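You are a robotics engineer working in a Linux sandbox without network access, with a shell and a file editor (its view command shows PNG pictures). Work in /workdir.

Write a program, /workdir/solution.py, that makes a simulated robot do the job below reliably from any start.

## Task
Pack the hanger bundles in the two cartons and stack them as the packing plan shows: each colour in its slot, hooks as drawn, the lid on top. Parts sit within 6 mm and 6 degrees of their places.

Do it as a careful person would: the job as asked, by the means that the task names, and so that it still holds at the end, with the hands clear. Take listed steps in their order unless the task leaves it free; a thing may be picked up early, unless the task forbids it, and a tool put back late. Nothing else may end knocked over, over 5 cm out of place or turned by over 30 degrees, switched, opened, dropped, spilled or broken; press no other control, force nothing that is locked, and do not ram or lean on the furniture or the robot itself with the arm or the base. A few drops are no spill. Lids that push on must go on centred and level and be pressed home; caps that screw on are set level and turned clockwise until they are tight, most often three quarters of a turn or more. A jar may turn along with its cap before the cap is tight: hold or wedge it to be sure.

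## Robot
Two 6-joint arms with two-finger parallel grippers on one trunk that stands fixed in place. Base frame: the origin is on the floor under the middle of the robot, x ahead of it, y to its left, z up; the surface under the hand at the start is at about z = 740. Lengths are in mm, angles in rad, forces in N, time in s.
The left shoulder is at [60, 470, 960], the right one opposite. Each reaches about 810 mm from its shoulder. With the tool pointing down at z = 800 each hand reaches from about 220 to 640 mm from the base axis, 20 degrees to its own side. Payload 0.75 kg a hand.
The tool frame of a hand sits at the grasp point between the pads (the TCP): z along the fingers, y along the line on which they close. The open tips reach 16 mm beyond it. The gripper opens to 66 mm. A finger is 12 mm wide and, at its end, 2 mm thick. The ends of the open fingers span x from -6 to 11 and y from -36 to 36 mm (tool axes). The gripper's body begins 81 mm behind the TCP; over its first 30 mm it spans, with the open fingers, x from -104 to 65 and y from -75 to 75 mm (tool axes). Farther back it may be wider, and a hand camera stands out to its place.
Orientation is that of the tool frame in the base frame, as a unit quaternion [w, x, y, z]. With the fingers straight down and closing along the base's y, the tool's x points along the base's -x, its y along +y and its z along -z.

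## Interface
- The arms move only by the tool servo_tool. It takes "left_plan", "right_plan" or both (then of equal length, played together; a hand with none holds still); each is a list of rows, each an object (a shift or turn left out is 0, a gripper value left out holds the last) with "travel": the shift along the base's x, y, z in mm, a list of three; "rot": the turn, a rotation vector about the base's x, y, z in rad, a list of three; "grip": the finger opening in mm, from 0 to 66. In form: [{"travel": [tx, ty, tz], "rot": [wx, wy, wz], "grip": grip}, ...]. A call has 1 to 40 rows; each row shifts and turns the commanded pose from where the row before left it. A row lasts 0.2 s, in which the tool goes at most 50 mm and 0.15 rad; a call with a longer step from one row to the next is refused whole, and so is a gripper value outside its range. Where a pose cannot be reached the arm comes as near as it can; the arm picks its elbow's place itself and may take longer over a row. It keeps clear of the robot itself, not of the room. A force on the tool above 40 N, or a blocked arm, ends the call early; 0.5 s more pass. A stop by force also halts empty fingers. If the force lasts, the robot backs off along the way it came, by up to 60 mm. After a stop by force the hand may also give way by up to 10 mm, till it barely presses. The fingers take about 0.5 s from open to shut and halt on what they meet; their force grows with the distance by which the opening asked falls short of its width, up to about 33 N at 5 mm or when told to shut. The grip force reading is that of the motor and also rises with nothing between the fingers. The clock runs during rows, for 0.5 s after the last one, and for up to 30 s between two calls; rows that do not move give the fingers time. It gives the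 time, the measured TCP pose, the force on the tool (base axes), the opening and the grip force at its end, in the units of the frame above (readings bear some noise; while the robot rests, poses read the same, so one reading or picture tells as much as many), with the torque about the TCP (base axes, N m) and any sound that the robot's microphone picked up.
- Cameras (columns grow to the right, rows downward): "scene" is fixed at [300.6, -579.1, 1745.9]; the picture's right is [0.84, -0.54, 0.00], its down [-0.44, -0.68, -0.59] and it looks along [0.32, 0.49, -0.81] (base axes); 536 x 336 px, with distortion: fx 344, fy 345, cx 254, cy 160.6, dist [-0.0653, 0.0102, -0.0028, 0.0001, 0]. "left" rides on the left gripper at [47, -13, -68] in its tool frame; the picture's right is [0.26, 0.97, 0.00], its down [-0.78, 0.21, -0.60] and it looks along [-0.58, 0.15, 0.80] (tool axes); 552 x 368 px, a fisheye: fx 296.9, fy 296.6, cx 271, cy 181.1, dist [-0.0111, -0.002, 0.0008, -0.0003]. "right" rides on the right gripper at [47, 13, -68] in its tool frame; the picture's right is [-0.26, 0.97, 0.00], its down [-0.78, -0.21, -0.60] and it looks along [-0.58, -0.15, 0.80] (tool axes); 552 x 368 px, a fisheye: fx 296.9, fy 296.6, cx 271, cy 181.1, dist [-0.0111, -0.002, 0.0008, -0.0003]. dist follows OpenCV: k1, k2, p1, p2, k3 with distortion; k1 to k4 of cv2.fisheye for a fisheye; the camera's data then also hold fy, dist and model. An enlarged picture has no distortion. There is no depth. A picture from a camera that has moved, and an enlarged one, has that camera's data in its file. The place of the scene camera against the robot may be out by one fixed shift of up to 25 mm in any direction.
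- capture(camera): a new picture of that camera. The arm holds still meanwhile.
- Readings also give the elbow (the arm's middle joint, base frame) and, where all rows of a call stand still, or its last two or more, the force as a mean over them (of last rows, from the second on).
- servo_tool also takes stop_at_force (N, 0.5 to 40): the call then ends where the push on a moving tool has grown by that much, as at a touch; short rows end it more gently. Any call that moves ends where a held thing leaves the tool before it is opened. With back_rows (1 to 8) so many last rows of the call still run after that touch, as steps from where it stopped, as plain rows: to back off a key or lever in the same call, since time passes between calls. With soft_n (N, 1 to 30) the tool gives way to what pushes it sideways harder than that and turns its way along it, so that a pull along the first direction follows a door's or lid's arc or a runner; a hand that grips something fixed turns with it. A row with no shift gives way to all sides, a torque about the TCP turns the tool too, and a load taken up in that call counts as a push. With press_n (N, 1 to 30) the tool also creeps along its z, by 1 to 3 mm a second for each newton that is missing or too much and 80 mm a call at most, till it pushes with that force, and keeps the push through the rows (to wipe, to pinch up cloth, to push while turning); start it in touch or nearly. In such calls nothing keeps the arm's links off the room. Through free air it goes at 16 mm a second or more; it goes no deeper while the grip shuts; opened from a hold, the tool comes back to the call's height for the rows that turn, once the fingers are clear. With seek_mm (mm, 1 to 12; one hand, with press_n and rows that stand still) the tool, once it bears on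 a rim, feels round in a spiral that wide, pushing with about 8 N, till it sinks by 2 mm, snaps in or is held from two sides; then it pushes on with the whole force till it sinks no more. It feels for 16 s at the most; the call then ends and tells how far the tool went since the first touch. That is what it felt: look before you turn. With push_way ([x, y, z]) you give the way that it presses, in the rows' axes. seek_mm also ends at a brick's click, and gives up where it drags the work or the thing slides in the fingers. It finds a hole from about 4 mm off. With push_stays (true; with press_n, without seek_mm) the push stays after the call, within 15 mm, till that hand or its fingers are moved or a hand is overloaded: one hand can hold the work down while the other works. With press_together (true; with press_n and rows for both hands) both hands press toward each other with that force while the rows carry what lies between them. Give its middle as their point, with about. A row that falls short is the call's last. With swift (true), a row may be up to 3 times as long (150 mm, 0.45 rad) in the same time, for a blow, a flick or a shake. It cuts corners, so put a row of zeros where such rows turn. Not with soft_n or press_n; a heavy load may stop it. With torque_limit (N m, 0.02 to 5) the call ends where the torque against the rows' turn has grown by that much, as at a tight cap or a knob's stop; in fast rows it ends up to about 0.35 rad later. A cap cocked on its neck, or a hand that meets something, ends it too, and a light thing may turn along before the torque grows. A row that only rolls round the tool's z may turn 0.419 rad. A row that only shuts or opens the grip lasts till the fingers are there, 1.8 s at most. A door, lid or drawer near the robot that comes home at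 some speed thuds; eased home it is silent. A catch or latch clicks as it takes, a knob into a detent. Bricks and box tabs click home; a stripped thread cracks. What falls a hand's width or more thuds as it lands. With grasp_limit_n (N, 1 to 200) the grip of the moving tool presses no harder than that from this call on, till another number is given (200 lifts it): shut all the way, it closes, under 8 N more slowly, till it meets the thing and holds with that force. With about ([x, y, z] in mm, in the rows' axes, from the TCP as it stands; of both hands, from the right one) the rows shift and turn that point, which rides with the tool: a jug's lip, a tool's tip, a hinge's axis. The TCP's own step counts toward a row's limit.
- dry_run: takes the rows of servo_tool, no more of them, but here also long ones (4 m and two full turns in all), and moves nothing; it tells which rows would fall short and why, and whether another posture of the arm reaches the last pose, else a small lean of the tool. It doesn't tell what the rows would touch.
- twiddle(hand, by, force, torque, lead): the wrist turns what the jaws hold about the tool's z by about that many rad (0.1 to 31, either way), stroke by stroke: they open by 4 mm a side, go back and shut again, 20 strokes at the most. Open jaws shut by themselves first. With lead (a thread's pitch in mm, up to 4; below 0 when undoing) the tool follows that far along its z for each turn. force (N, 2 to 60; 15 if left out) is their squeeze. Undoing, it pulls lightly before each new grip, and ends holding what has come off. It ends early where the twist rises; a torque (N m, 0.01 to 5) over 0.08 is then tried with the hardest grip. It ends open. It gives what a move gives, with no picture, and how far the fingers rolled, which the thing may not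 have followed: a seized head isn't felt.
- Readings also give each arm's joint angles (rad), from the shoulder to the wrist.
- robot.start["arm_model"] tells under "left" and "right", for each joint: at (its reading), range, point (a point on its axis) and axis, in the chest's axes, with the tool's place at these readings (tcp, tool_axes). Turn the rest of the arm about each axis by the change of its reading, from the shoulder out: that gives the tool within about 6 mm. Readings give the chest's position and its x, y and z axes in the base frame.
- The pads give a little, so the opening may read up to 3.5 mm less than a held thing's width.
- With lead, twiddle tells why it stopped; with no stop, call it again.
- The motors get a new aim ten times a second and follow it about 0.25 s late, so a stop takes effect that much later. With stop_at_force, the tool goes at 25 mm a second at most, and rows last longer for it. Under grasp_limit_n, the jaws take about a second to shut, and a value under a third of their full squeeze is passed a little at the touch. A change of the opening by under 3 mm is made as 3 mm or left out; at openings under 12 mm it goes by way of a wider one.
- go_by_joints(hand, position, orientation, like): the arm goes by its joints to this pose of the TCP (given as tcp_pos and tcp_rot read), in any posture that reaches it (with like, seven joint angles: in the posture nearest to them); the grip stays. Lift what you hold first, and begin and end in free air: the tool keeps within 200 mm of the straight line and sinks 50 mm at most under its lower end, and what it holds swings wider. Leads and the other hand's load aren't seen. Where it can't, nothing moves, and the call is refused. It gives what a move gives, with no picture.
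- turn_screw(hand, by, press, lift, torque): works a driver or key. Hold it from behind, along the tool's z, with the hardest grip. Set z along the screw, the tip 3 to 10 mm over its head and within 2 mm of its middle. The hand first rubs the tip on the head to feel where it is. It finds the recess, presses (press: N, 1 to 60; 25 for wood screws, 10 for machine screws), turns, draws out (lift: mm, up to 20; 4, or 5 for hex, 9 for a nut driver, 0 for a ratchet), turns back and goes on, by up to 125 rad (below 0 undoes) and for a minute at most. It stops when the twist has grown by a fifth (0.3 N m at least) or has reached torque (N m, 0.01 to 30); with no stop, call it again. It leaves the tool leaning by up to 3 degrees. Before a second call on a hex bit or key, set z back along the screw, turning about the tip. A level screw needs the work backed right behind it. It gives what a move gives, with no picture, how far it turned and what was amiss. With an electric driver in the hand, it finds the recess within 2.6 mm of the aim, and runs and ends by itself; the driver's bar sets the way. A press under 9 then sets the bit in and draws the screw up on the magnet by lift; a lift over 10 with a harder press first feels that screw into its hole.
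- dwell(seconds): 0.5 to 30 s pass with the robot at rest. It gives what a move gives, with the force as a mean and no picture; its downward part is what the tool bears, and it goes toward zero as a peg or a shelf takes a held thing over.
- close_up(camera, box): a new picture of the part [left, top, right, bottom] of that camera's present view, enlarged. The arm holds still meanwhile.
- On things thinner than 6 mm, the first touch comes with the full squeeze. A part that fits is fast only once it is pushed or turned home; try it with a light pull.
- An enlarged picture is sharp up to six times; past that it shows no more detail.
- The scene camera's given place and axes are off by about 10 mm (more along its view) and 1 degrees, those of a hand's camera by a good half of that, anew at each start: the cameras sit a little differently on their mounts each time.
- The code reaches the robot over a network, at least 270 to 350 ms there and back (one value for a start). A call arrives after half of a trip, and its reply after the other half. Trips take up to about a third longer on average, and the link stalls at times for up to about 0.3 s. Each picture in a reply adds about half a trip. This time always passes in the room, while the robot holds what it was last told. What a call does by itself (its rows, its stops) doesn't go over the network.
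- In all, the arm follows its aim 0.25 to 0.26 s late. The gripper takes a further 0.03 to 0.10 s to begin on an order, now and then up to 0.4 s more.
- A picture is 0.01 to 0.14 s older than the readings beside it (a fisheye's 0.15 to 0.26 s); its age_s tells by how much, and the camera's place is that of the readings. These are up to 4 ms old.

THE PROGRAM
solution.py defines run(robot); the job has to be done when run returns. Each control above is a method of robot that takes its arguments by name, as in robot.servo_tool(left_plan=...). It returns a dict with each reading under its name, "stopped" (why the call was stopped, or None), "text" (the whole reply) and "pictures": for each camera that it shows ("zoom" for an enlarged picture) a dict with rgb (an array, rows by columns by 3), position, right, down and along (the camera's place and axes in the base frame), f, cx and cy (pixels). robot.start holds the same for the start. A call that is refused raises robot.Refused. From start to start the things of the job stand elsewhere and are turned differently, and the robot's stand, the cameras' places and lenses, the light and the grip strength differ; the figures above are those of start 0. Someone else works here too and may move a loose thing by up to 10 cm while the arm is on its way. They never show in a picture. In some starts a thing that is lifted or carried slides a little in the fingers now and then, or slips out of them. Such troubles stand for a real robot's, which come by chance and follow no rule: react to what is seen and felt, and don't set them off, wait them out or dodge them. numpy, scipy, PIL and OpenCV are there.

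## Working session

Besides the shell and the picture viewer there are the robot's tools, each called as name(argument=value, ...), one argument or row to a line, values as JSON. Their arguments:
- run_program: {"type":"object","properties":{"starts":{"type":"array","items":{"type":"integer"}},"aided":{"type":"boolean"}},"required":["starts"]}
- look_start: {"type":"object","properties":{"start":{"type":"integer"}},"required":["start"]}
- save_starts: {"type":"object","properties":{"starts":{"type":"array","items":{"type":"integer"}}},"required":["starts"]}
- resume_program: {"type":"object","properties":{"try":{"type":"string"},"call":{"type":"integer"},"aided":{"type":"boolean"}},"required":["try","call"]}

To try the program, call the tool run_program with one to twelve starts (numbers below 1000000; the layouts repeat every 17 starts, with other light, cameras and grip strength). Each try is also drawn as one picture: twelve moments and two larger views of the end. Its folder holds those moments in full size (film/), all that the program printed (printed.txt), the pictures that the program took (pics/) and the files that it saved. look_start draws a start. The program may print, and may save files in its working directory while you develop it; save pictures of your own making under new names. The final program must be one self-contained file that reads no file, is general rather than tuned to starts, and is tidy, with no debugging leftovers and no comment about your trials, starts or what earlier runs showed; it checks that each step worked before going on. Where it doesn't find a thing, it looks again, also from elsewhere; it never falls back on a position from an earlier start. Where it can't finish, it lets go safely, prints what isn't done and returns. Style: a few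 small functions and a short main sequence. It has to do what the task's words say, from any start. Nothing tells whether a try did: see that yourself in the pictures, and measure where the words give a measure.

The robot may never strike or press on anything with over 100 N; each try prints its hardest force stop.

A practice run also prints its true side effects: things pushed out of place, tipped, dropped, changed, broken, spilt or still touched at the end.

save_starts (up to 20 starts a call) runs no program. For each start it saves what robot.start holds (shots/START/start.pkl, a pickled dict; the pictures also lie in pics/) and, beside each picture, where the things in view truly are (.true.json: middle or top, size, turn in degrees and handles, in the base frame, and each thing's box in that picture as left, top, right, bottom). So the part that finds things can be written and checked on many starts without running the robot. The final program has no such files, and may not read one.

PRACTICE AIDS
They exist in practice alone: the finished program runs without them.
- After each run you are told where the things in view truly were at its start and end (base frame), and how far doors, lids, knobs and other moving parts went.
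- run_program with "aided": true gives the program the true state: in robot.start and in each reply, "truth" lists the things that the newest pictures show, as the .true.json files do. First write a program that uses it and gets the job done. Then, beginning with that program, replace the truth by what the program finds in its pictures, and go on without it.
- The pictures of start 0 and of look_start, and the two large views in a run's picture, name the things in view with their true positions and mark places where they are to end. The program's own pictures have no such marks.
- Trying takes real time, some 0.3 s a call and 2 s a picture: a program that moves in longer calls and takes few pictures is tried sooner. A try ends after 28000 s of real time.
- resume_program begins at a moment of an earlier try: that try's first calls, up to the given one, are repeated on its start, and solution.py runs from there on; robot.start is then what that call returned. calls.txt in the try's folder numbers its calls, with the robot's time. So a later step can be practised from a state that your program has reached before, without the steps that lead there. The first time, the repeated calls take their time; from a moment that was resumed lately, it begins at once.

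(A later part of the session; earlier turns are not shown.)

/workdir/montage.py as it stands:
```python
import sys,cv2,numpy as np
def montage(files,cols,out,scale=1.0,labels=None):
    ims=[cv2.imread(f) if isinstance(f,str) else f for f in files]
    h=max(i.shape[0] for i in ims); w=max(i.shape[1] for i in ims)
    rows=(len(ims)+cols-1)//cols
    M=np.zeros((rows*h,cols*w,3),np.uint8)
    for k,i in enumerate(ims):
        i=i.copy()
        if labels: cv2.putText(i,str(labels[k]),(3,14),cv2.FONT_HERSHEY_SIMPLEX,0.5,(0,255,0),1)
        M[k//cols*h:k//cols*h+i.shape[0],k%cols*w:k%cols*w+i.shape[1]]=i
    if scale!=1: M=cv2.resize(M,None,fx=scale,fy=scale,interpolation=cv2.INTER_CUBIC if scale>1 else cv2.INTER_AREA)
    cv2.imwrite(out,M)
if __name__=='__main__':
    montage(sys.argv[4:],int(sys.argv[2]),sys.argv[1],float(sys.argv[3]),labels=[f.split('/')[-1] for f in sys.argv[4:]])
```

View /workdir/v/a.png

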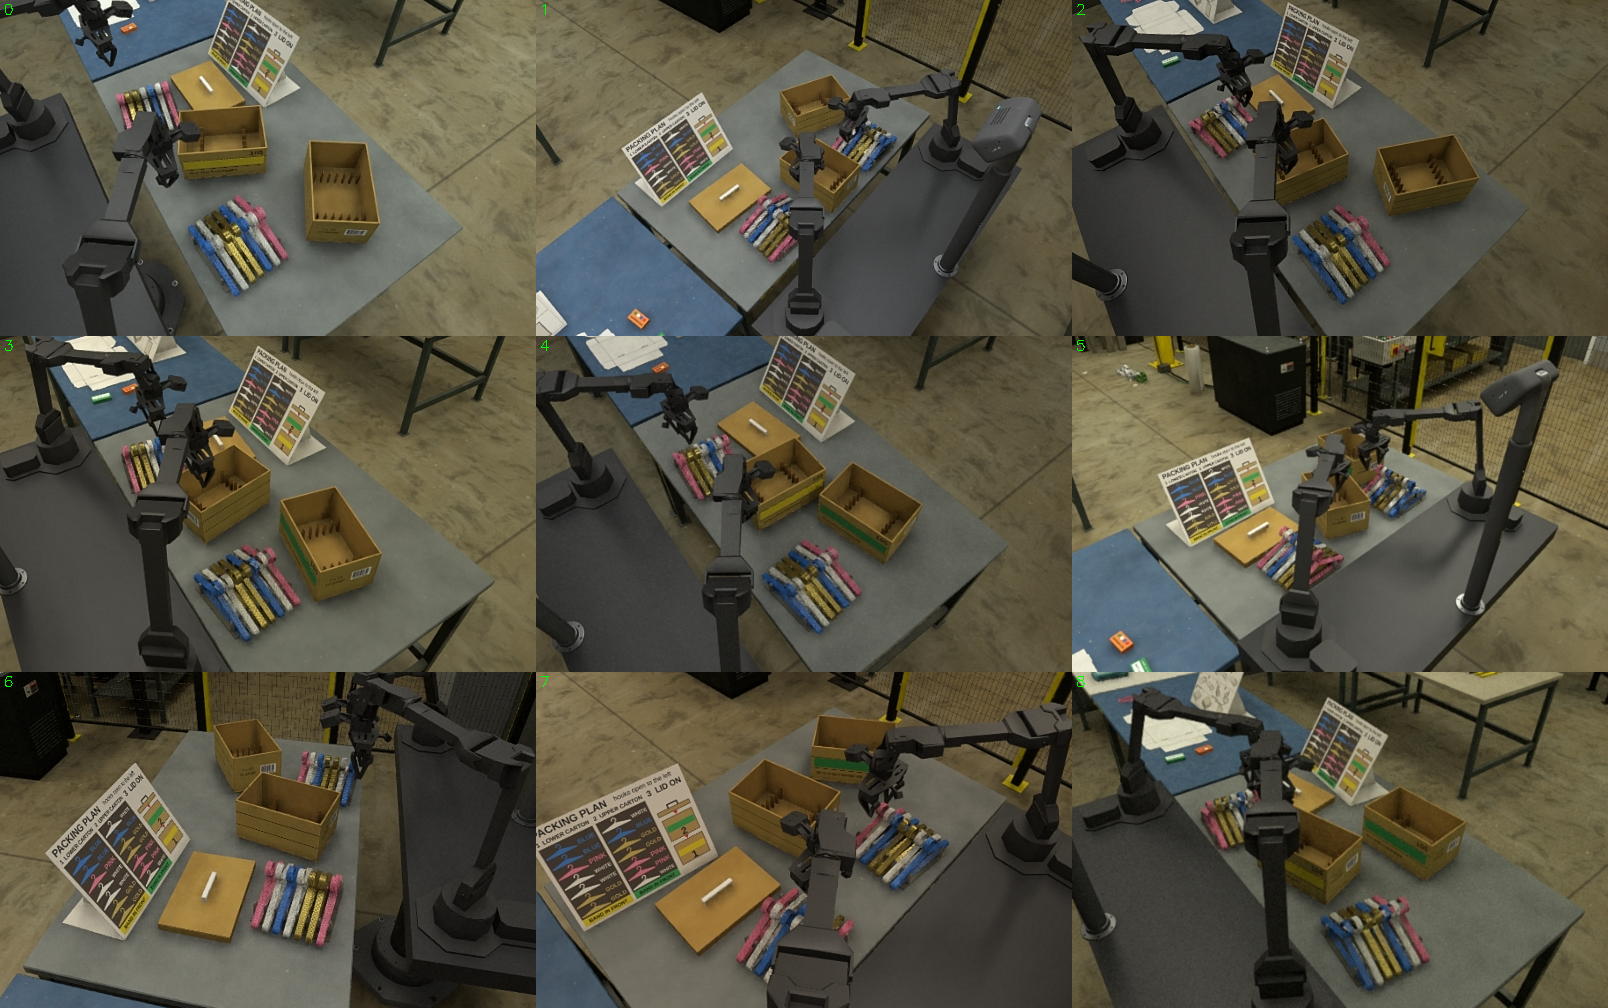

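View /workdir/v/b.png

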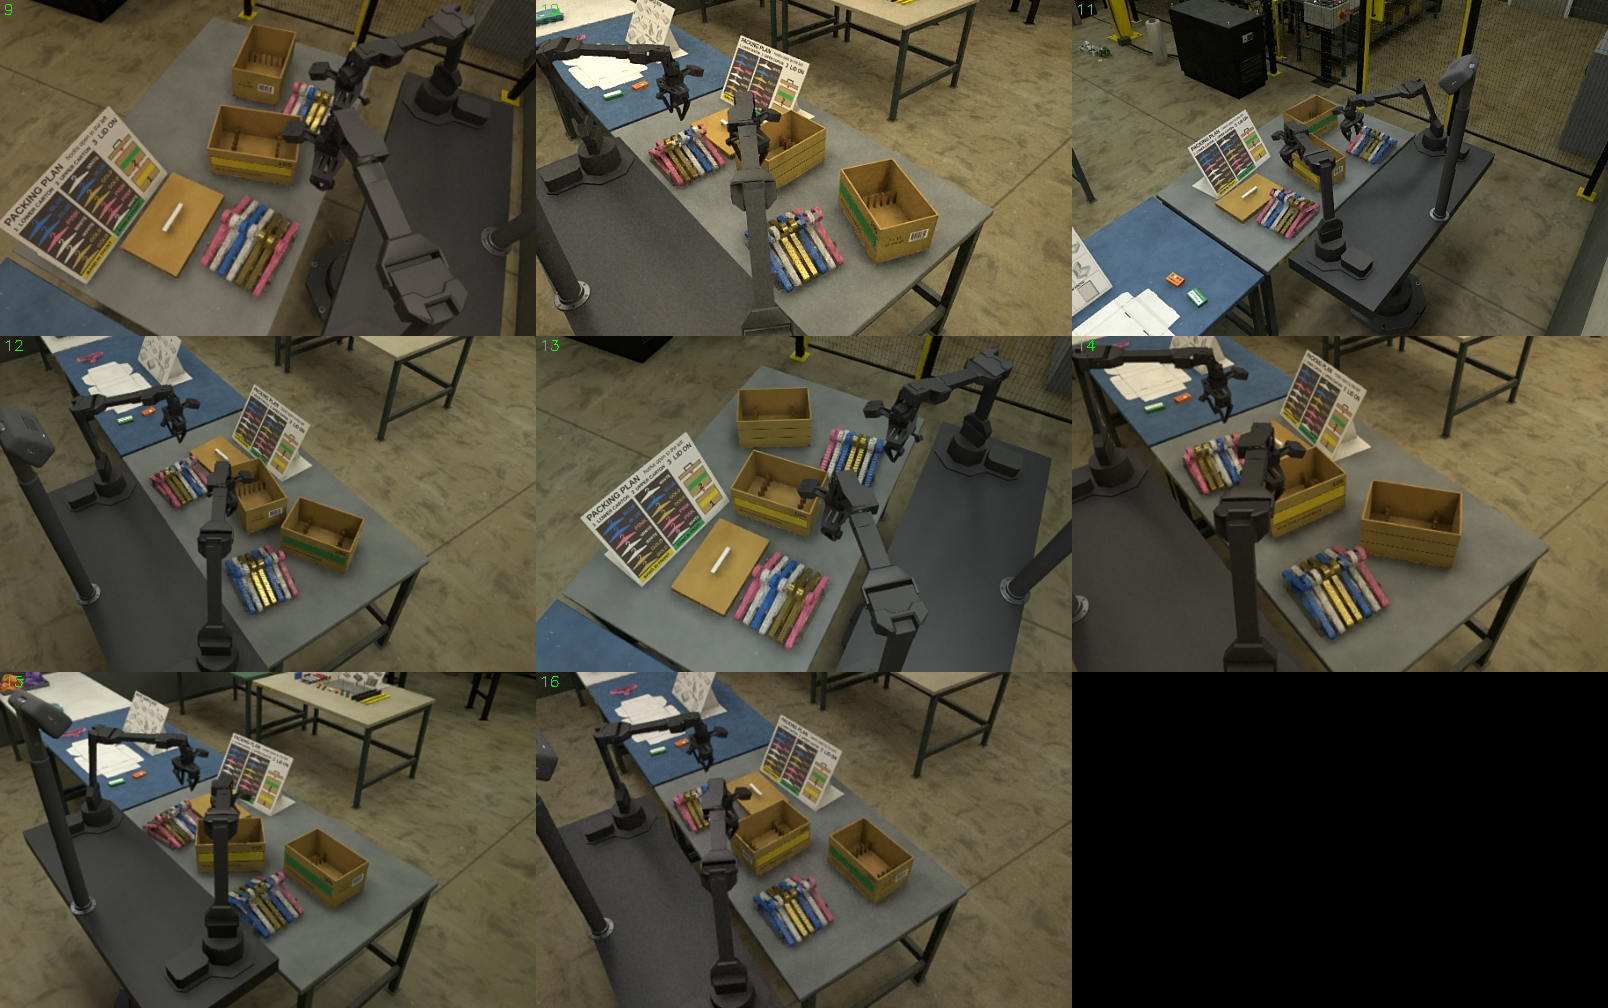

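```bash
cd /workdir; cat > solution.py <<'E'
import numpy as np
def run(robot):
    for box in ([0,100,200,280],[0,120,100,210],[80,100,190,190],[40,180,140,280],[90,160,190,260],[220,90,350,200],[200,40,300,130],[240,180,360,280],[150,170,270,280]):
        r=robot.close_up(camera='scene',box=box)
        print(r['text'])
        print({k:(v.shape if k=='rgb' else v) for k,v in r['pictures']['zoom'].items()})
E
```

```text
(no output)
```

run_program(
  starts=[6],
)

```text
start 6: the program ran to its end; ended at 5 s after 9 calls; force stops 0; side effects: none; picture: runs/003_start6/film.png
truly, at the start (base frame, mm): yellow banded carton middle [537.0, 116.0, 816.0], turned -14.0 degrees; green banded carton middle [755.0, -236.0, 816.0], turned -59.0 degrees; carton lid middle [705.0, 433.0, 765.0], turned -91.0 degrees; gold hanger bundle middle [409.0, -195.0, 808.0], turned -96.0 degrees; gold hanger bundle middle [427.0, 415.0, 808.0], turned -97.0 degrees; white hanger bundle middle [495.0, -205.0, 808.0], turned -96.0 degrees; white hanger bundle middle [514.0, 404.0, 808.0], turned 83.0 degrees; pink hanger bundle middle [370.0, 422.0, 808.0], turned -97.0 degrees; blue hanger bundle middle [351.0, -189.0, 808.0], turned -96.0 degrees; blue hanger bundle middle [466.0, -202.0, 808.0], turned -96.0 degrees; white hanger bundle middle [456.0, 411.0, 808.0], turned -97.0 degrees; pink hanger bundle middle [524.0, -208.0, 808.0], turned -96.0 degrees; pink hanger bundle middle [543.0, 400.0, 808.0], turned -97.0 degrees; gold hanger bundle middle [399.0, 418.0, 808.0], turned 83.0 degrees; gold hanger bundle middle [438.0, -198.0, 808.0], turned 84.0 degrees; blue hanger bundle middle [485.0, 408.0, 808.0], turned -97.0 degrees
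truly, at the end (base frame, mm): yellow banded carton middle [537.0, 116.0, 816.0], turned -14.0 degrees; green banded carton middle [755.0, -236.0, 816.0], turned -59.0 degrees; carton lid middle [705.0, 433.0, 765.0], turned -91.0 degrees; gold hanger bundle middle [409.0, -195.0, 808.0], turned -96.0 degrees; gold hanger bundle middle [427.0, 415.0, 808.0], turned -97.0 degrees; white hanger bundle middle [495.0, -205.0, 808.0], turned -96.0 degrees; white hanger bundle middle [514.0, 404.0, 808.0], turned 83.0 degrees; pink hanger bundle middle [370.0, 422.0, 808.0], turned -97.0 degrees; blue hanger bundle middle [351.0, -189.0, 808.0], turned -96.0 degrees; blue hanger bundle middle [466.0, -202.0, 808.0], turned -96.0 degrees; white hanger bundle middle [456.0, 411.0, 808.0], turned -97.0 degrees; pink hanger bundle middle [524.0, -208.0, 808.0], turned -96.0 degrees; pink hanger bundle middle [543.0, 400.0, 808.0], turned -97.0 degrees; gold hanger bundle middle [399.0, 418.0, 808.0], turned 83.0 degrees; gold hanger bundle middle [438.0, -198.0, 808.0], turned 84.0 degrees; blue hanger bundle middle [485.0, 408.0, 808.0], turned -97.0 degrees
 'f': 796.3, 'cx': 533.6, 'cy': 110.3, 'age_s': 0.029, 'rgb': (332, 536, 3)}
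3.62 times; it has an f, cx and cy of its own
{'position': array([ 398.7, 1251.4, 1680.1]), 'right': array([-0.9803, -0.1977,  0.    ]), 'down': array([-0.1221,  0.6055, -0.7865]), 'along': array([ 0.1554, -0.7709, -0.6176]), 'f': 1599.4, 'cx': 1018.5, 'cy': 147.9, 'age_s': 0.027, 'rgb': (332, 536, 3)}
3.66 times; it has an f, cx and cy of its own
{'position': array([ 398.7, 1251.4, 1680.1]), 'right': array([-0.9803, -0.1977,  0.    ]), 'down': array([-0.1221,  0.6055, -0.7865]), 'along': array([ 0.1554, -0.7709, -0.6176]), 'f': 1618.0, 'cx': 706.7, 'cy': 222.6, 'age_s': 0.045, 'rgb': (332, 536, 3)}
3.23 times; it has an f, cx and cy of its own
{'position': array([ 398.7, 1251.4, 1680.1]), 'right': array([-0.9803, -0.1977,  0.    ]), 'down': array([-0.1221,  0.6055, -0.7865]), 'along': array([ 0.1554, -0.7709, -0.6176]), 'f': 1430.2, 'cx': 806.5, 'cy': -63.2, 'age_s': 0.034, 'rgb': (332, 536, 3)}
3.28 times; it has an f, cx and cy of its own
{'position': array([ 398.7, 1251.4, 1680.1]), 'right': array([-0.9803, -0.1977,  0.    ]), 'down': array([-0.1221,  0.6055, -0.7865]), 'along': array([ 0.1554, -0.7709, -0.6176]), 'f': 1448.9, 'cx': 645.1, 'cy': 1.7, 'age_s': 0.045, 'rgb': (332, 536, 3)}
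3.01 times; it has an f, cx and cy of its own
{'position': array([ 398.7, 1251.4, 1680.1]), 'right': array([-0.9803, -0.1977,  0.    ]), 'down': array([-0.1221,  0.6055, -0.7865]), 'along': array([ 0.1554, -0.7709, -0.6176]), 'f': 1332.8, 'cx': 174.0, 'cy': 212.6, 'age_s': 0.033, 'rgb': (332, 536, 3)}
3.68 times; it has an f, cx and cy of its own
{'position': array([ 398.7, 1251.4, 1680.1]), 'right': array([-0.9803, -0.1977,  0.    ]), 'down': array([-0.1221,  0.6055, -0.7865]), 'along': array([ 0.1554, -0.7709, -0.6176]), 'f': 1629.1, 'cx': 282.8, 'cy': 444.2, 'age_s': 0.045, 'rgb': (332, 536, 3)}
3.28 times; it has an f, cx and cy of its own
{'position': array([ 398.7, 1251.4, 1680.1]), 'right': array([-0.9803, -0.1977,  0.    ]), 'down': array([-0.1221,  0.6055, -0.7865]), 'along': array([ 0.1554, -0.7709, -0.6176]), 'f': 1451.4, 'cx': 115.5, 'cy': -63.5, 'age_s': 0.023, 'rgb': (332, 536, 3)}
2.99 times; it has an f, cx and cy of its own
{'position': array([ 398.7, 1251.4, 1680.1]), 'right': array([-0.9803, -0.1977,  0.    ]), 'down': array([-0.1221,  0.6055, -0.7865]), 'along': array([ 0.1554, -0.7709, -0.6176]), 'f': 1321.2, 'cx': 400.7, 'cy': -28.0, 'age_s': 0.034, 'rgb': (332, 536, 3)}
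```

```bash
cd /workdir; ls -R runs/003_start6; cat runs/003_start6/calls.txt; python3 montage.py v/a.png 3 1 runs/003_start6/pics/*zoom*.png
```

```text
runs/003_start6:
calls.txt
film
film.png
pics
printed.txt
solution.py

runs/003_start6/film:
00_0s.png
01_0s.png
02_0s.png
03_0s.png
04_0s.png
05_0s.png
06_5s.png
07_5s.png
08_5s.png
09_5s.png
10_5s.png
11_5s.png

runs/003_start6/pics:
000_left.json
000_left.png
000_right.json
000_right.png
000_scene.json
000_scene.png
001_zoom.json
001_zoom.png
002_zoom.json
002_zoom.png
003_zoom.json
003_zoom.png
004_zoom.json
004_zoom.png
005_zoom.json
005_zoom.png
006_zoom.json
006_zoom.png
007_zoom.json
007_zoom.png
008_zoom.json
008_zoom.png
009_zoom.json
009_zoom.png
1 0.2 s close_up
2 0.7 s close_up
3 1.3 s close_up
4 1.8 s close_up
5 2.3 s close_up
6 2.8 s close_up
7 3.4 s close_up
8 3.9 s close_up
9 4.4 s close_up
```

View /workdir/v/a.png

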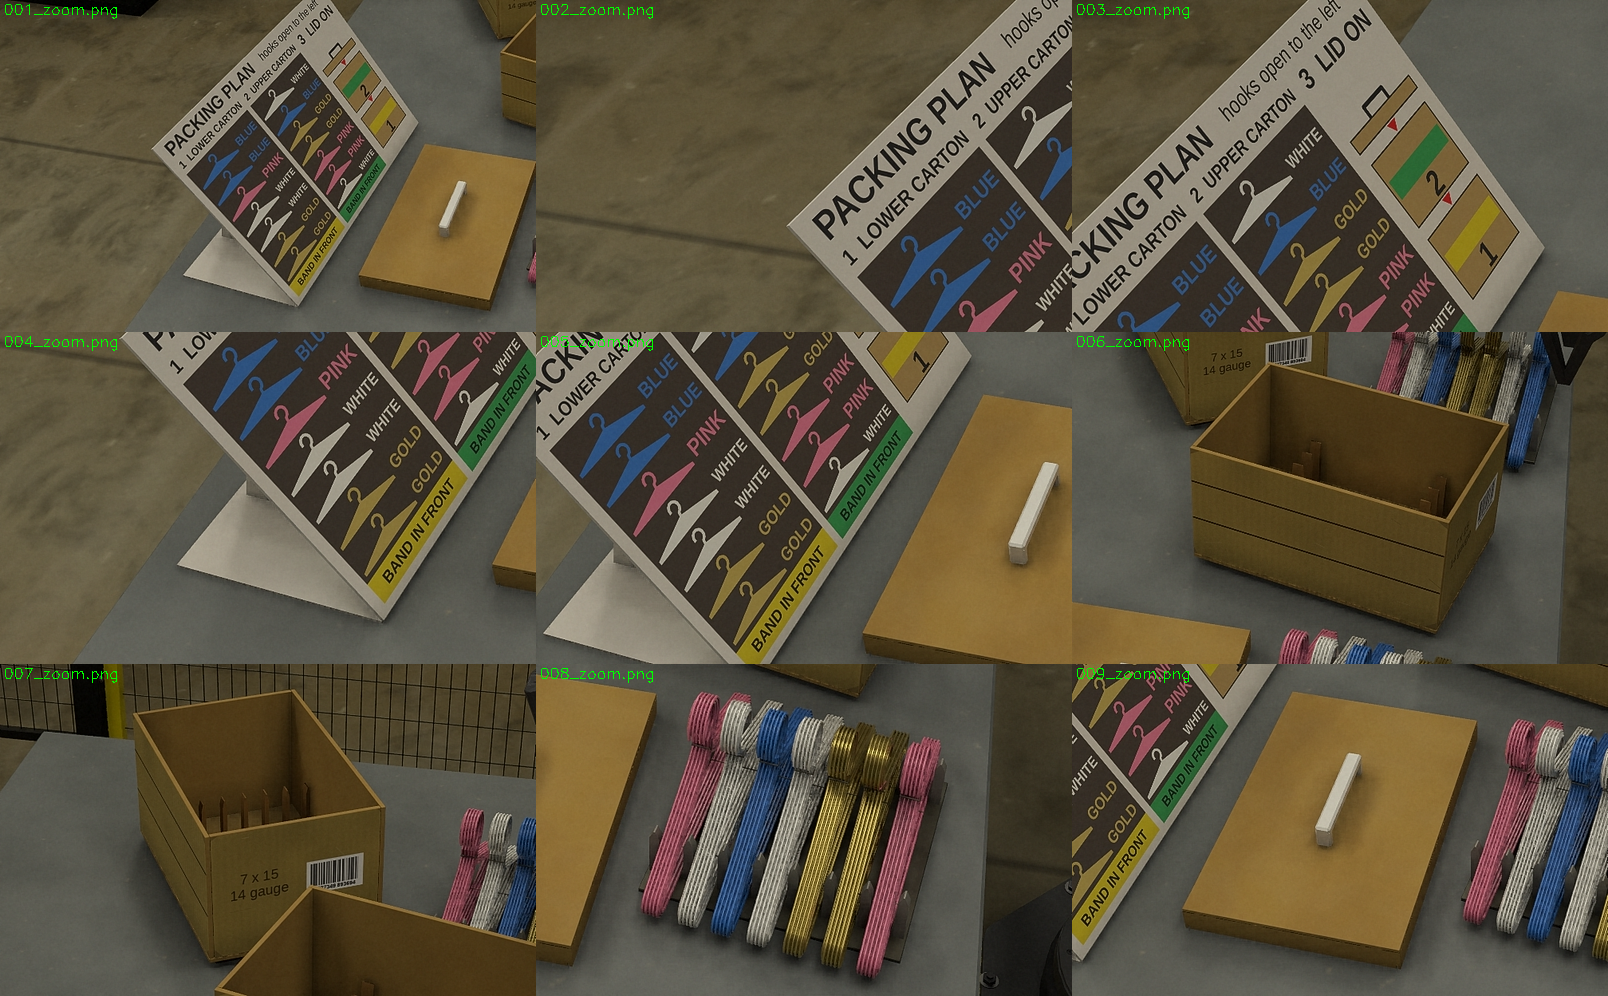

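View /workdir/runs/003_start6/film.png

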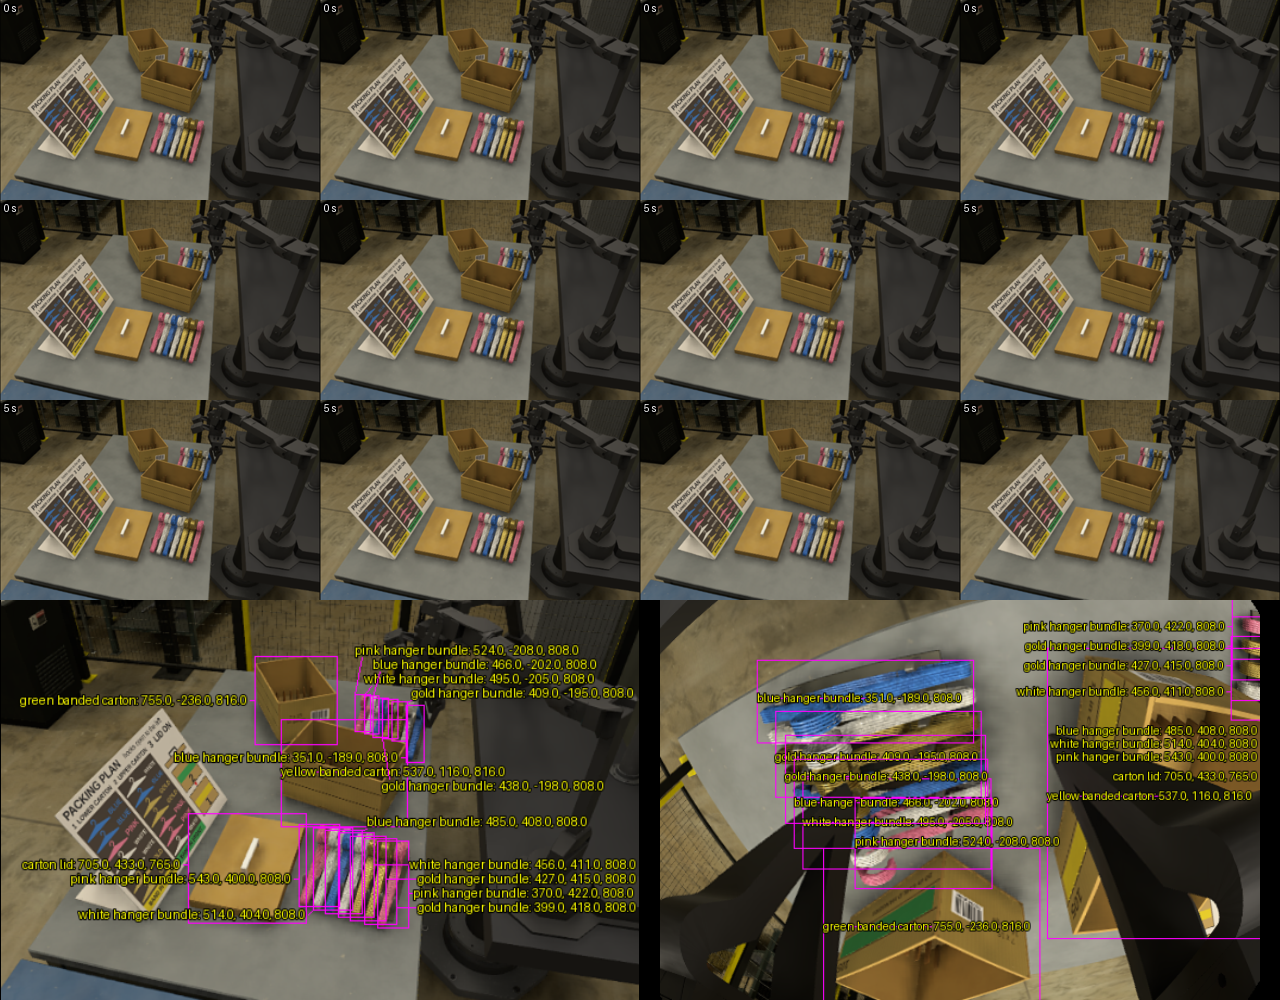

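```bash
cd /workdir
cat > solution.py <<'E'
import numpy as np, os, sys, time, pickle
from scipy.spatial.transform import Rotation as Rot
def q2R(q): return Rot.from_quat([q[1],q[2],q[3],q[0]]).as_matrix()
def down(yaw,tilt=0):
    return Rot.from_euler('z',yaw,degrees=True).as_matrix()@Rot.from_euler('y',-tilt,degrees=True).as_matrix()@np.diag([-1.,1,-1])
LOG=[]
class Arm:
    def __init__(s,robot,h):
        s.r=robot;s.h=h;s.p=np.array(robot.start[h+'_tcp_pos']);s.R=q2R(robot.start[h+'_tcp_rot'])
    def go(s,p,R,grip=None,v=40,**kw):
        d=np.array(p)-s.p; w=Rot.from_matrix(R@s.R.T).as_rotvec()
        n=max(1,int(np.ceil(max(np.linalg.norm(d)/v,np.linalg.norm(w)/0.14))))
        rows=[{'travel':list(d/n),'rot':list(w/n)} for _ in range(n)]
        if grip is not None: rows[0]['grip']=grip
        t=time.time()
        r=s.r.servo_tool(**{s.h+'_plan':rows},**kw)
        s.p=np.array(p,float);s.R=R
        print('GO',s.h,p,'real',round(time.time()-t,1),'pics',list(r['pictures']),'err',np.round(np.array(r[s.h+'_tcp_pos'])-s.p,1),np.round(np.degrees(Rot.from_matrix(q2R(r[s.h+'_tcp_rot'])@R.T).as_rotvec()),1),r['stopped'])
        LOG.append(r)
        return r
def run(robot):
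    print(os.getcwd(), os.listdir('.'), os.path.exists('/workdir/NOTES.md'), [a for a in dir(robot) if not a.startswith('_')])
    R=Arm(robot,'right');L=Arm(robot,'left')
    r=R.go([380,-200,1050],down(0)); print(r['text'])
    r=R.go([440,-200,1000],down(0),grip=30)
    r=R.go([440,-200,1000],down(84),grip=30)
    r=R.go([438,-198,930],down(84),grip=30)
    r=R.go([438,-198,890],down(84),grip=26)
    r=R.go([438,-198,1000],down(84),grip=0)
    print(robot.dry_run(right_plan=[{'travel':[200,200,100]}])['text'])
    r=L.go([450,200,1050],down(-20,10))
    r=L.go([480,150,1000],down(-14,0))
    r=robot.capture(camera='left'); print(r['text'])
    r=robot.dwell(seconds=1); print(r['text'])
    pickle.dump(LOG,open('log.pkl','wb'))
E
```

```text
(no output)
```

run_program(
  starts=[6],
)

```text
start 6: the program ran to its end; ended at 16 s after 11 calls; force stops 0; side effects: none; picture: runs/004_start6/film.png
truly, at the start (base frame, mm): yellow banded carton middle [537.0, 116.0, 816.0], turned -14.0 degrees; green banded carton middle [755.0, -236.0, 816.0], turned -59.0 degrees; carton lid middle [705.0, 433.0, 765.0], turned -91.0 degrees; gold hanger bundle middle [409.0, -195.0, 808.0], turned -96.0 degrees; gold hanger bundle middle [427.0, 415.0, 808.0], turned -97.0 degrees; white hanger bundle middle [495.0, -205.0, 808.0], turned -96.0 degrees; white hanger bundle middle [514.0, 404.0, 808.0], turned 83.0 degrees; pink hanger bundle middle [370.0, 422.0, 808.0], turned -97.0 degrees; blue hanger bundle middle [351.0, -189.0, 808.0], turned -96.0 degrees; blue hanger bundle middle [466.0, -202.0, 808.0], turned -96.0 degrees; white hanger bundle middle [456.0, 411.0, 808.0], turned -97.0 degrees; pink hanger bundle middle [524.0,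 -208.0, 808.0], turned -96.0 degrees; pink hanger bundle middle [543.0, 400.0, 808.0], turned -97.0 degrees; gold hanger bundle middle [399.0, 418.0, 808.0], turned 83.0 degrees; gold hanger bundle middle [438.0, -198.0, 808.0], turned 84.0 degrees; blue hanger bundle middle [485.0, 408.0, 808.0], turned -97.0 degrees
truly, at the end (base frame, mm): yellow banded carton middle [537.0, 116.0, 816.0], turned -14.0 degrees; green banded carton middle [755.0, -236.0, 816.0], turned -59.0 degrees; carton lid middle [705.0, 433.0, 765.0], turned -91.0 degrees; gold hanger bundle middle [409.0, -195.0, 808.0], turned -96.0 degrees; gold hanger bundle middle [427.0, 415.0, 808.0], turned -97.0 degrees; white hanger bundle middle [495.0, -205.0, 808.0], turned -96.0 degrees; white hanger bundle middle [514.0, 404.0, 808.0], turned 83.0 degrees; pink hanger bundle middle [370.0, 422.0, 808.0], turned -97.0 degrees; blue hanger bundle middle [351.0, -189.0, 808.0], turned -96.0 degrees; blue hanger bundle middle [466.0, -202.0, 808.0], turned -96.0 degrees; white hanger bundle middle [456.0, 411.0, 808.0], turned -97.0 degrees; pink hanger bundle middle [524.0, -208.0, 808.0], turned -96.0 degrees; pink hanger bundle middle [543.0, 400.0, 808.0], turned -97.0 degrees; gold hanger bundle middle [399.0, 418.0, 808.0], turned 83.0 degrees; gold hanger bundle middle [438.0, -198.0, 808.0], turned 84.0 degrees; blue hanger bundle middle [485.0, 408.0, 808.0], turned -97.0 degrees
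/workdir/runs/004_start6 ['.link', 'solution.py', 'printed.txt', 'pics'] True ['Refused', 'start']
GO right [380, -200, 1050] real 1.4 pics [] err [ 1.2  4.6 -5.4] [-0.5  0.8 -0.2] None
clock: 1.5
left_tcp_pos: [342.7, 241.1, 1095.0]
left_tcp_rot: [-0.005, 0.0, 1.0, 0.003]
left_force: [0.9, -1.6, 0.6]
left_torque: [0.09, 0.04, 0.04]
left_width: 66.0
left_grasp_force: 0.1
left_joint angles: [0.681, 0.03, 0.0, 1.419, 0.002, 1.705, 0.679]
left_elbow: [112.9, 427.1, 1258.0]
right_tcp_pos: [381.2, -195.4, 1044.6]
right_tcp_rot: [-0.007, 0.002, 1.0, -0.004]
right_force: [8.6, 7.9, 2.9]
right_torque: [0.06, -0.16, 0.01]
right_width: 66.0
right_grasp_force: 0.1
right_joint angles: [0.705, 0.229, 0.0, 1.325, 0.003, 1.606, 0.709]
right_elbow: [156.0, -388.3, 1239.0]
right joints allow a turn about the tool's z of: [2.269, -3.665]
chest position: [0.2, 0.1, 960.1]
chest axes: [[1.0, 0.0, 0.0], [0.0, 1.0, 0.0], [0.0, 0.0, 1.0]]
GO right [440, -200, 1000] real 1.2 pics [] err [-4.5 -1.7  6.7] [ 0.6  0.1 -0.2] None
GO right [440, -200, 1000] real 3.1 pics [] err [-2.4 -1.6  6.7] [ 0.4  1.8 -0.2] None
GO right [438, -198, 930] real 2.0 pics [] err [-0.3 -3.3 11.4] [ 0.8  1.2 -0.3] None
GO right [438, -198, 890] real 1.6 pics [] err [ 0.9 -1.  10.7] [ 0.6  1.2 -0.2] None
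GO right [438, -198, 1000] real 1.6 pics [] err [ -0.3  -1.1 -13.9] [-1.   3.5  0.1] None
right hand would fall short: row 1 (row 1: the arm is stretched; short by 223.0 mm and 0.0 rad; no clear posture reaches the last pose from here)
GO left [450, 200, 1050] real 1.4 pics [] err [-4.6  1.3  0.5] [-0.1  0.9  0.1] None
GO left [480, 150, 1000] real 1.8 pics [] err [ 0.8  4.7 -2.1] [-0.  -0.3 -0.3] None
taken
clock: 15.8
left_tcp_pos: [481.5, 152.7, 997.0]
left_tcp_rot: [0.0, 0.121, 0.993, -0.002]
left_force: [-10.3, 8.1, -4.6]
left_mean force: [-10.72, 8.31, -4.07]
left_torque: [-0.07, -0.27, -0.02]
left_width: 66.0
left_grasp_force: 0.0
left_joint angles: [0.644, 0.651, 0.0, 0.805, 0.003, 1.684, 0.401]
left_elbow: [243.1, 332.1, 1163.1]
right_tcp_pos: [438.5, -198.8, 990.2]
right_tcp_rot: [-0.025, -0.669, 0.742, 0.014]
right_force: [1.2, 1.7, -3.7]
right_mean force: [2.04, 1.32, -3.02]
right_torque: [0.04, -0.16, 0.01]
right_width: 0.0
right_grasp_force: 25.5
right_joint angles: [0.613, 0.421, 0.0, 1.216, 0.021, 1.559, -0.857]
right_elbow: [205.0, -368.1, 1210.0]
chest position: [0.2, 0.1, 960.1]
chest axes: [[1.0, 0.0, 0.0], [0.0, 1.0, 0.0], [0.0, 0.0, 1.0]]
```

```bash
cd /workdir; d=$(ls -d runs/* | tail -1); cat $d/printed.txt; ls $d $d/pics; cat $d/calls.txt
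```

```text
/workdir/runs/004_start6 ['.link', 'solution.py', 'printed.txt', 'pics'] True ['Refused', 'start']
GO right [380, -200, 1050] real 1.4 pics [] err [ 1.2  4.6 -5.4] [-0.5  0.8 -0.2] None
clock: 1.5
left_tcp_pos: [342.7, 241.1, 1095.0]
left_tcp_rot: [-0.005, 0.0, 1.0, 0.003]
left_force: [0.9, -1.6, 0.6]
left_torque: [0.09, 0.04, 0.04]
left_width: 66.0
left_grasp_force: 0.1
left_joint angles: [0.681, 0.03, 0.0, 1.419, 0.002, 1.705, 0.679]
left_elbow: [112.9, 427.1, 1258.0]
right_tcp_pos: [381.2, -195.4, 1044.6]
right_tcp_rot: [-0.007, 0.002, 1.0, -0.004]
right_force: [8.6, 7.9, 2.9]
right_torque: [0.06, -0.16, 0.01]
right_width: 66.0
right_grasp_force: 0.1
right_joint angles: [0.705, 0.229, 0.0, 1.325, 0.003, 1.606, 0.709]
right_elbow: [156.0, -388.3, 1239.0]
right joints allow a turn about the tool's z of: [2.269, -3.665]
chest position: [0.2, 0.1, 960.1]
chest axes: [[1.0, 0.0, 0.0], [0.0, 1.0, 0.0], [0.0, 0.0, 1.0]]
GO right [440, -200, 1000] real 1.2 pics [] err [-4.5 -1.7  6.7] [ 0.6  0.1 -0.2] None
GO right [440, -200, 1000] real 3.1 pics [] err [-2.4 -1.6  6.7] [ 0.4  1.8 -0.2] None
GO right [438, -198, 930] real 2.0 pics [] err [-0.3 -3.3 11.4] [ 0.8  1.2 -0.3] None
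GO right [438, -198, 890] real 1.6 pics [] err [ 0.9 -1.  10.7] [ 0.6  1.2 -0.2] None
GO right [438, -198, 1000] real 1.6 pics [] err [ -0.3  -1.1 -13.9] [-1.   3.5  0.1] None
right hand would fall short: row 1 (row 1: the arm is stretched; short by 223.0 mm and 0.0 rad; no clear posture reaches the last pose from here)
GO left [450, 200, 1050] real 1.4 pics [] err [-4.6  1.3  0.5] [-0.1  0.9  0.1] None
GO left [480, 150, 1000] real 1.8 pics [] err [ 0.8  4.7 -2.1] [-0.  -0.3 -0.3] None
taken
clock: 15.8
left_tcp_pos: [481.5, 152.7, 997.0]
left_tcp_rot: [0.0, 0.121, 0.993, -0.002]
left_force: [-10.3, 8.1, -4.6]
left_mean force: [-10.72, 8.31, -4.07]
left_torque: [-0.07, -0.27, -0.02]
left_width: 66.0
left_grasp_force: 0.0
left_joint angles: [0.644, 0.651, 0.0, 0.805, 0.003, 1.684, 0.401]
left_elbow: [243.1, 332.1, 1163.1]
right_tcp_pos: [438.5, -198.8, 990.2]
right_tcp_rot: [-0.025, -0.669, 0.742, 0.014]
right_force: [1.2, 1.7, -3.7]
right_mean force: [2.04, 1.32, -3.02]
right_torque: [0.04, -0.16, 0.01]
right_width: 0.0
right_grasp_force: 25.5
right_joint angles: [0.613, 0.421, 0.0, 1.216, 0.021, 1.559, -0.857]
right_elbow: [205.0, -368.1, 1210.0]
chest position: [0.2, 0.1, 960.1]
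chest axes: [[1.0, 0.0, 0.0], [0.0, 1.0, 0.0], [0.0, 0.0, 1.0]]
runs/004_start6:
calls.txt
film
film.png
log.pkl
pics
printed.txt
solution.py

runs/004_start6/pics:
000_left.json
000_left.png
000_right.json
000_right.png
000_scene.json
000_scene.png
012_left.json
012_left.png
1 1.5 s servo_tool
2 2.8 s servo_tool
3 5.9 s servo_tool
4 7.2 s servo_tool
5 8.8 s servo_tool
6 10.2 s servo_tool
7 10.6 s dry_run
8 12.2 s servo_tool
9 13.5 s servo_tool
10 13.8 s capture
11 15.8 s dwell
```

```bash
cd /workdir; cat > t1.py <<'E'
import pickle,numpy as np
from scipy.spatial.transform import Rotation as Rot
np.set_printoptions(precision=3,suppress=True,linewidth=160)
for st in (0,1,6,7):
  s=pickle.load(open(f'shots/{st}/start.pkl','rb'))
  for h in ('left','right'):
    m=s['arm_model'][h]
    at=np.array(m['at']);P=np.array(m['point']);A=np.array(m['axis'])
    # bring to zero posture
    Pz=P.copy();Az=A.copy();t=np.array(m['tcp']);Rz=np.array(m['tool_axes']).T
    for j in range(7):
        if np.linalg.norm(Az[j])<.5: continue
        R=Rot.from_rotvec(-at[j]*Az[j]/np.linalg.norm(Az[j])).as_matrix()
        for k in range(j+1,7):
            Pz[k]=R@(Pz[k]-Pz[j])+Pz[j];Az[k]=R@Az[k]
        t=R@(t-Pz[j])+Pz[j];Rz=R@Rz
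    if st==0: print(h);print(np.c_[Pz,Az])
    print(st,h,t,Rz.ravel(), s['chest position'])
E
python3 t1.py; python3 - <<'E'
import pickle,numpy as np
for st in range(17):
    s=pickle.load(open(f'/workdir/shots/{st}/start.pkl','rb'))
    print(st,s['left_tcp_pos'],s['right_tcp_pos'],[(c,p['rgb'].shape[:2],p['f'],p['cx'],p['cy']) for c,p in s['pictures'].items()],s['pictures']['scene']['position'])
E
```

```text
left
[[ 60.    470.    -48.      0.      0.     -1.   ]
 [ 60.    470.      0.      0.      1.      0.   ]
 [ 60.    470.      0.      0.      0.      0.   ]
 [119.598 469.981 299.996   0.      1.     -0.   ]
 [119.562 469.988 499.902   0.      0.     -1.   ]
 [119.601 470.013 599.89    0.      1.      0.   ]
 [119.586 469.979 704.596   0.      0.     -1.   ]]
0 left [119.476 469.995 799.601] [ 1.     0.001 -0.001 -0.001  1.    -0.     0.001  0.     1.   ] [0.1, 0.2, 960.0]
right
[[  60.    -470.     -48.1      0.       0.       1.   ]
 [  60.    -470.       0.      -0.       1.       0.   ]
 [  60.    -470.       0.       0.       0.       0.   ]
 [ 119.538 -470.032  299.964   -0.       1.      -0.   ]
 [ 119.55  -470.049  500.005   -0.       0.       1.   ]
 [ 119.455 -470.016  599.999    0.       1.      -0.   ]
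 [ 119.481 -469.99   704.811   -0.       0.       1.   ]]
0 right [ 119.393 -470.015  799.821] [ 1.    -0.001 -0.001  0.001  1.     0.     0.001 -0.     1.   ] [0.1, 0.2, 960.0]
1 left [119.332 470.054 799.712] [ 1.     0.001 -0.001 -0.001  1.    -0.     0.001  0.     1.   ] [0.1, -0.2, 959.8]
1 right [ 119.502 -469.994  799.69 ] [ 1.    -0.001 -0.001  0.001  1.    -0.     0.001  0.     1.   ] [0.1, -0.2, 959.8]
6 left [119.535 469.971 799.681] [ 1.     0.001 -0.001 -0.001  1.     0.     0.001 -0.     1.   ] [0.2, 0.1, 960.1]
6 right [ 119.509 -469.911  799.646] [ 1.    -0.001 -0.001  0.001  1.     0.     0.001 -0.     1.   ] [0.2, 0.1, 960.1]
7 left [119.377 470.061 799.733] [ 1.     0.001 -0.001 -0.001  1.     0.     0.001 -0.     1.   ] [0.1, -0.0, 960.0]
7 right [ 119.54  -469.995  799.854] [ 1.    -0.001 -0.001  0.001  1.     0.     0.001  0.     1.   ] [0.1, -0.0, 960.0]
0 [361.3, 320.5, 1111.3] [349.4, -56.0, 989.2] [('scene', (336, 536), 344.0, 254.0, 160.6), ('right', (368, 552), 296.9, 271.0, 181.1), ('left', (368, 552), 296.9, 271.0, 181.1)] [ 300.6 -579.1 1745.9]
1 [333.7, 119.2, 1025.9] [325.6, -138.6, 1042.9] [('scene', (336, 536), 442.4, 254.0, 160.6), ('right', (368, 552), 296.9, 271.0, 181.1), ('left', (368, 552), 296.9, 271.0, 181.1)] [-246.1  859.9 2294.3]
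2 [386.3, 236.0, 1014.4] [350.9, -44.3, 988.6] [('scene', (336, 536), 317.1, 254.0, 160.6), ('right', (368, 552), 296.9, 271.0, 181.1), ('left', (368, 552), 296.9, 271.0, 181.1)] [ 147.2 -536.2 1731. ]
3 [324.3, 143.7, 1058.7] [335.1, -114.4, 1044.7] [('scene', (336, 536), 442.4, 254.0, 160.6), ('right', (368, 552), 296.9, 271.0, 181.1), ('left', (368, 552), 296.9, 271.0, 181.1)] [ -11.9 -917.5 1845.7]
4 [373.2, 312.6, 1021.4] [352.0, -40.3, 1020.3] [('scene', (336, 536), 425.4, 254.0, 160.6), ('right', (368, 552), 296.9, 271.0, 181.1), ('left', (368, 552), 296.9, 271.0, 181.1)] [  91.8 -655.2 2009.8]
5 [344.4, 82.2, 1021.2] [393.1, -212.6, 991.0] [('scene', (336, 536), 442.4, 254.0, 160.6), ('right', (368, 552), 296.9, 271.0, 181.1), ('left', (368, 552), 296.9, 271.0, 181.1)] [-548.4  969.5 1905.1]
6 [342.7, 241.1, 1095.1] [349.7, -54.2, 1012.4] [('scene', (336, 536), 442.4, 254.0, 160.6), ('right', (368, 552), 296.9, 271.0, 181.1), ('left', (368, 552), 296.9, 271.0, 181.1)] [ 398.7 1251.4 1680.1]
7 [332.5, 121.2, 991.1] [382.7, -168.9, 990.3] [('scene', (336, 536), 415.7, 254.0, 160.6), ('right', (368, 552), 296.9, 271.0, 181.1), ('left', (368, 552), 296.9, 271.0, 181.1)] [  12.1  508.2 1757.9]
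8 [337.2, 108.2, 990.4] [273.9, -94.2, 1057.6] [('scene', (336, 536), 442.4, 254.0, 160.6), ('right', (368, 552), 296.9, 271.0, 181.1), ('left', (368, 552), 296.9, 271.0, 181.1)] [-190.4 -908.  1750.4]
9 [319.7, 154.2, 1068.0] [341.5, -94.9, 1027.8] [('scene', (336, 536), 352.1, 254.0, 160.6), ('right', (368, 552), 296.9, 271.0, 181.1), ('left', (368, 552), 296.9, 271.0, 181.1)] [ 314.3  625.1 1776.6]
10 [306.7, 327.2, 1020.0] [354.0, -3.5, 987.9] [('scene', (336, 536), 442.4, 254.0, 160.6), ('right', (368, 552), 296.9, 271.0, 181.1), ('left', (368, 552), 296.9, 271.0, 181.1)] [-194.5 -858.6 1779.4]
11 [412.9, 269.8, 1012.3] [343.3, -86.2, 990.0] [('scene', (336, 536), 442.4, 254.0, 160.6), ('right', (368, 552), 296.9, 271.0, 181.1), ('left', (368, 552), 296.9, 271.0, 181.1)] [-681.7 1435.8 2280.7]
12 [347.1, 322.7, 1096.5] [352.1, -38.2, 989.7] [('scene', (336, 536), 442.4, 254.0, 160.6), ('right', (368, 552), 296.9, 271.0, 181.1), ('left', (368, 552), 296.9, 271.0, 181.1)] [ -141.2 -1021.8  2200. ]
13 [317.2, 157.4, 1038.9] [262.3, -123.9, 1090.8] [('scene', (336, 536), 423.3, 254.0, 160.6), ('right', (368, 552), 296.9, 271.0, 181.1), ('left', (368, 552), 296.9, 271.0, 181.1)] [ 160.2  760.  1994.1]
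14 [415.1, 316.3, 1019.4] [343.2, -85.3, 989.6] [('scene', (336, 536), 442.4, 254.0, 160.6), ('right', (368, 552), 296.9, 271.0, 181.1), ('left', (368, 552), 296.9, 271.0, 181.1)] [ -72.1 -895.3 1799.8]
15 [370.6, 194.6, 1029.1] [338.0, -105.5, 990.5] [('scene', (336, 536), 442.4, 254.0, 160.6), ('right', (368, 552), 296.9, 271.0, 181.1), ('left', (368, 552), 296.9, 271.0, 181.1)] [ -448.9 -1207.   1961. ]
16 [374.5, 330.0, 1087.1] [288.6, -27.0, 1058.2] [('scene', (336, 536), 442.4, 254.0, 160.6), ('right', (368, 552), 296.9, 271.0, 181.1), ('left', (368, 552), 296.9, 271.0, 181.1)] [ -114.1 -1061.7  2135. ]
```

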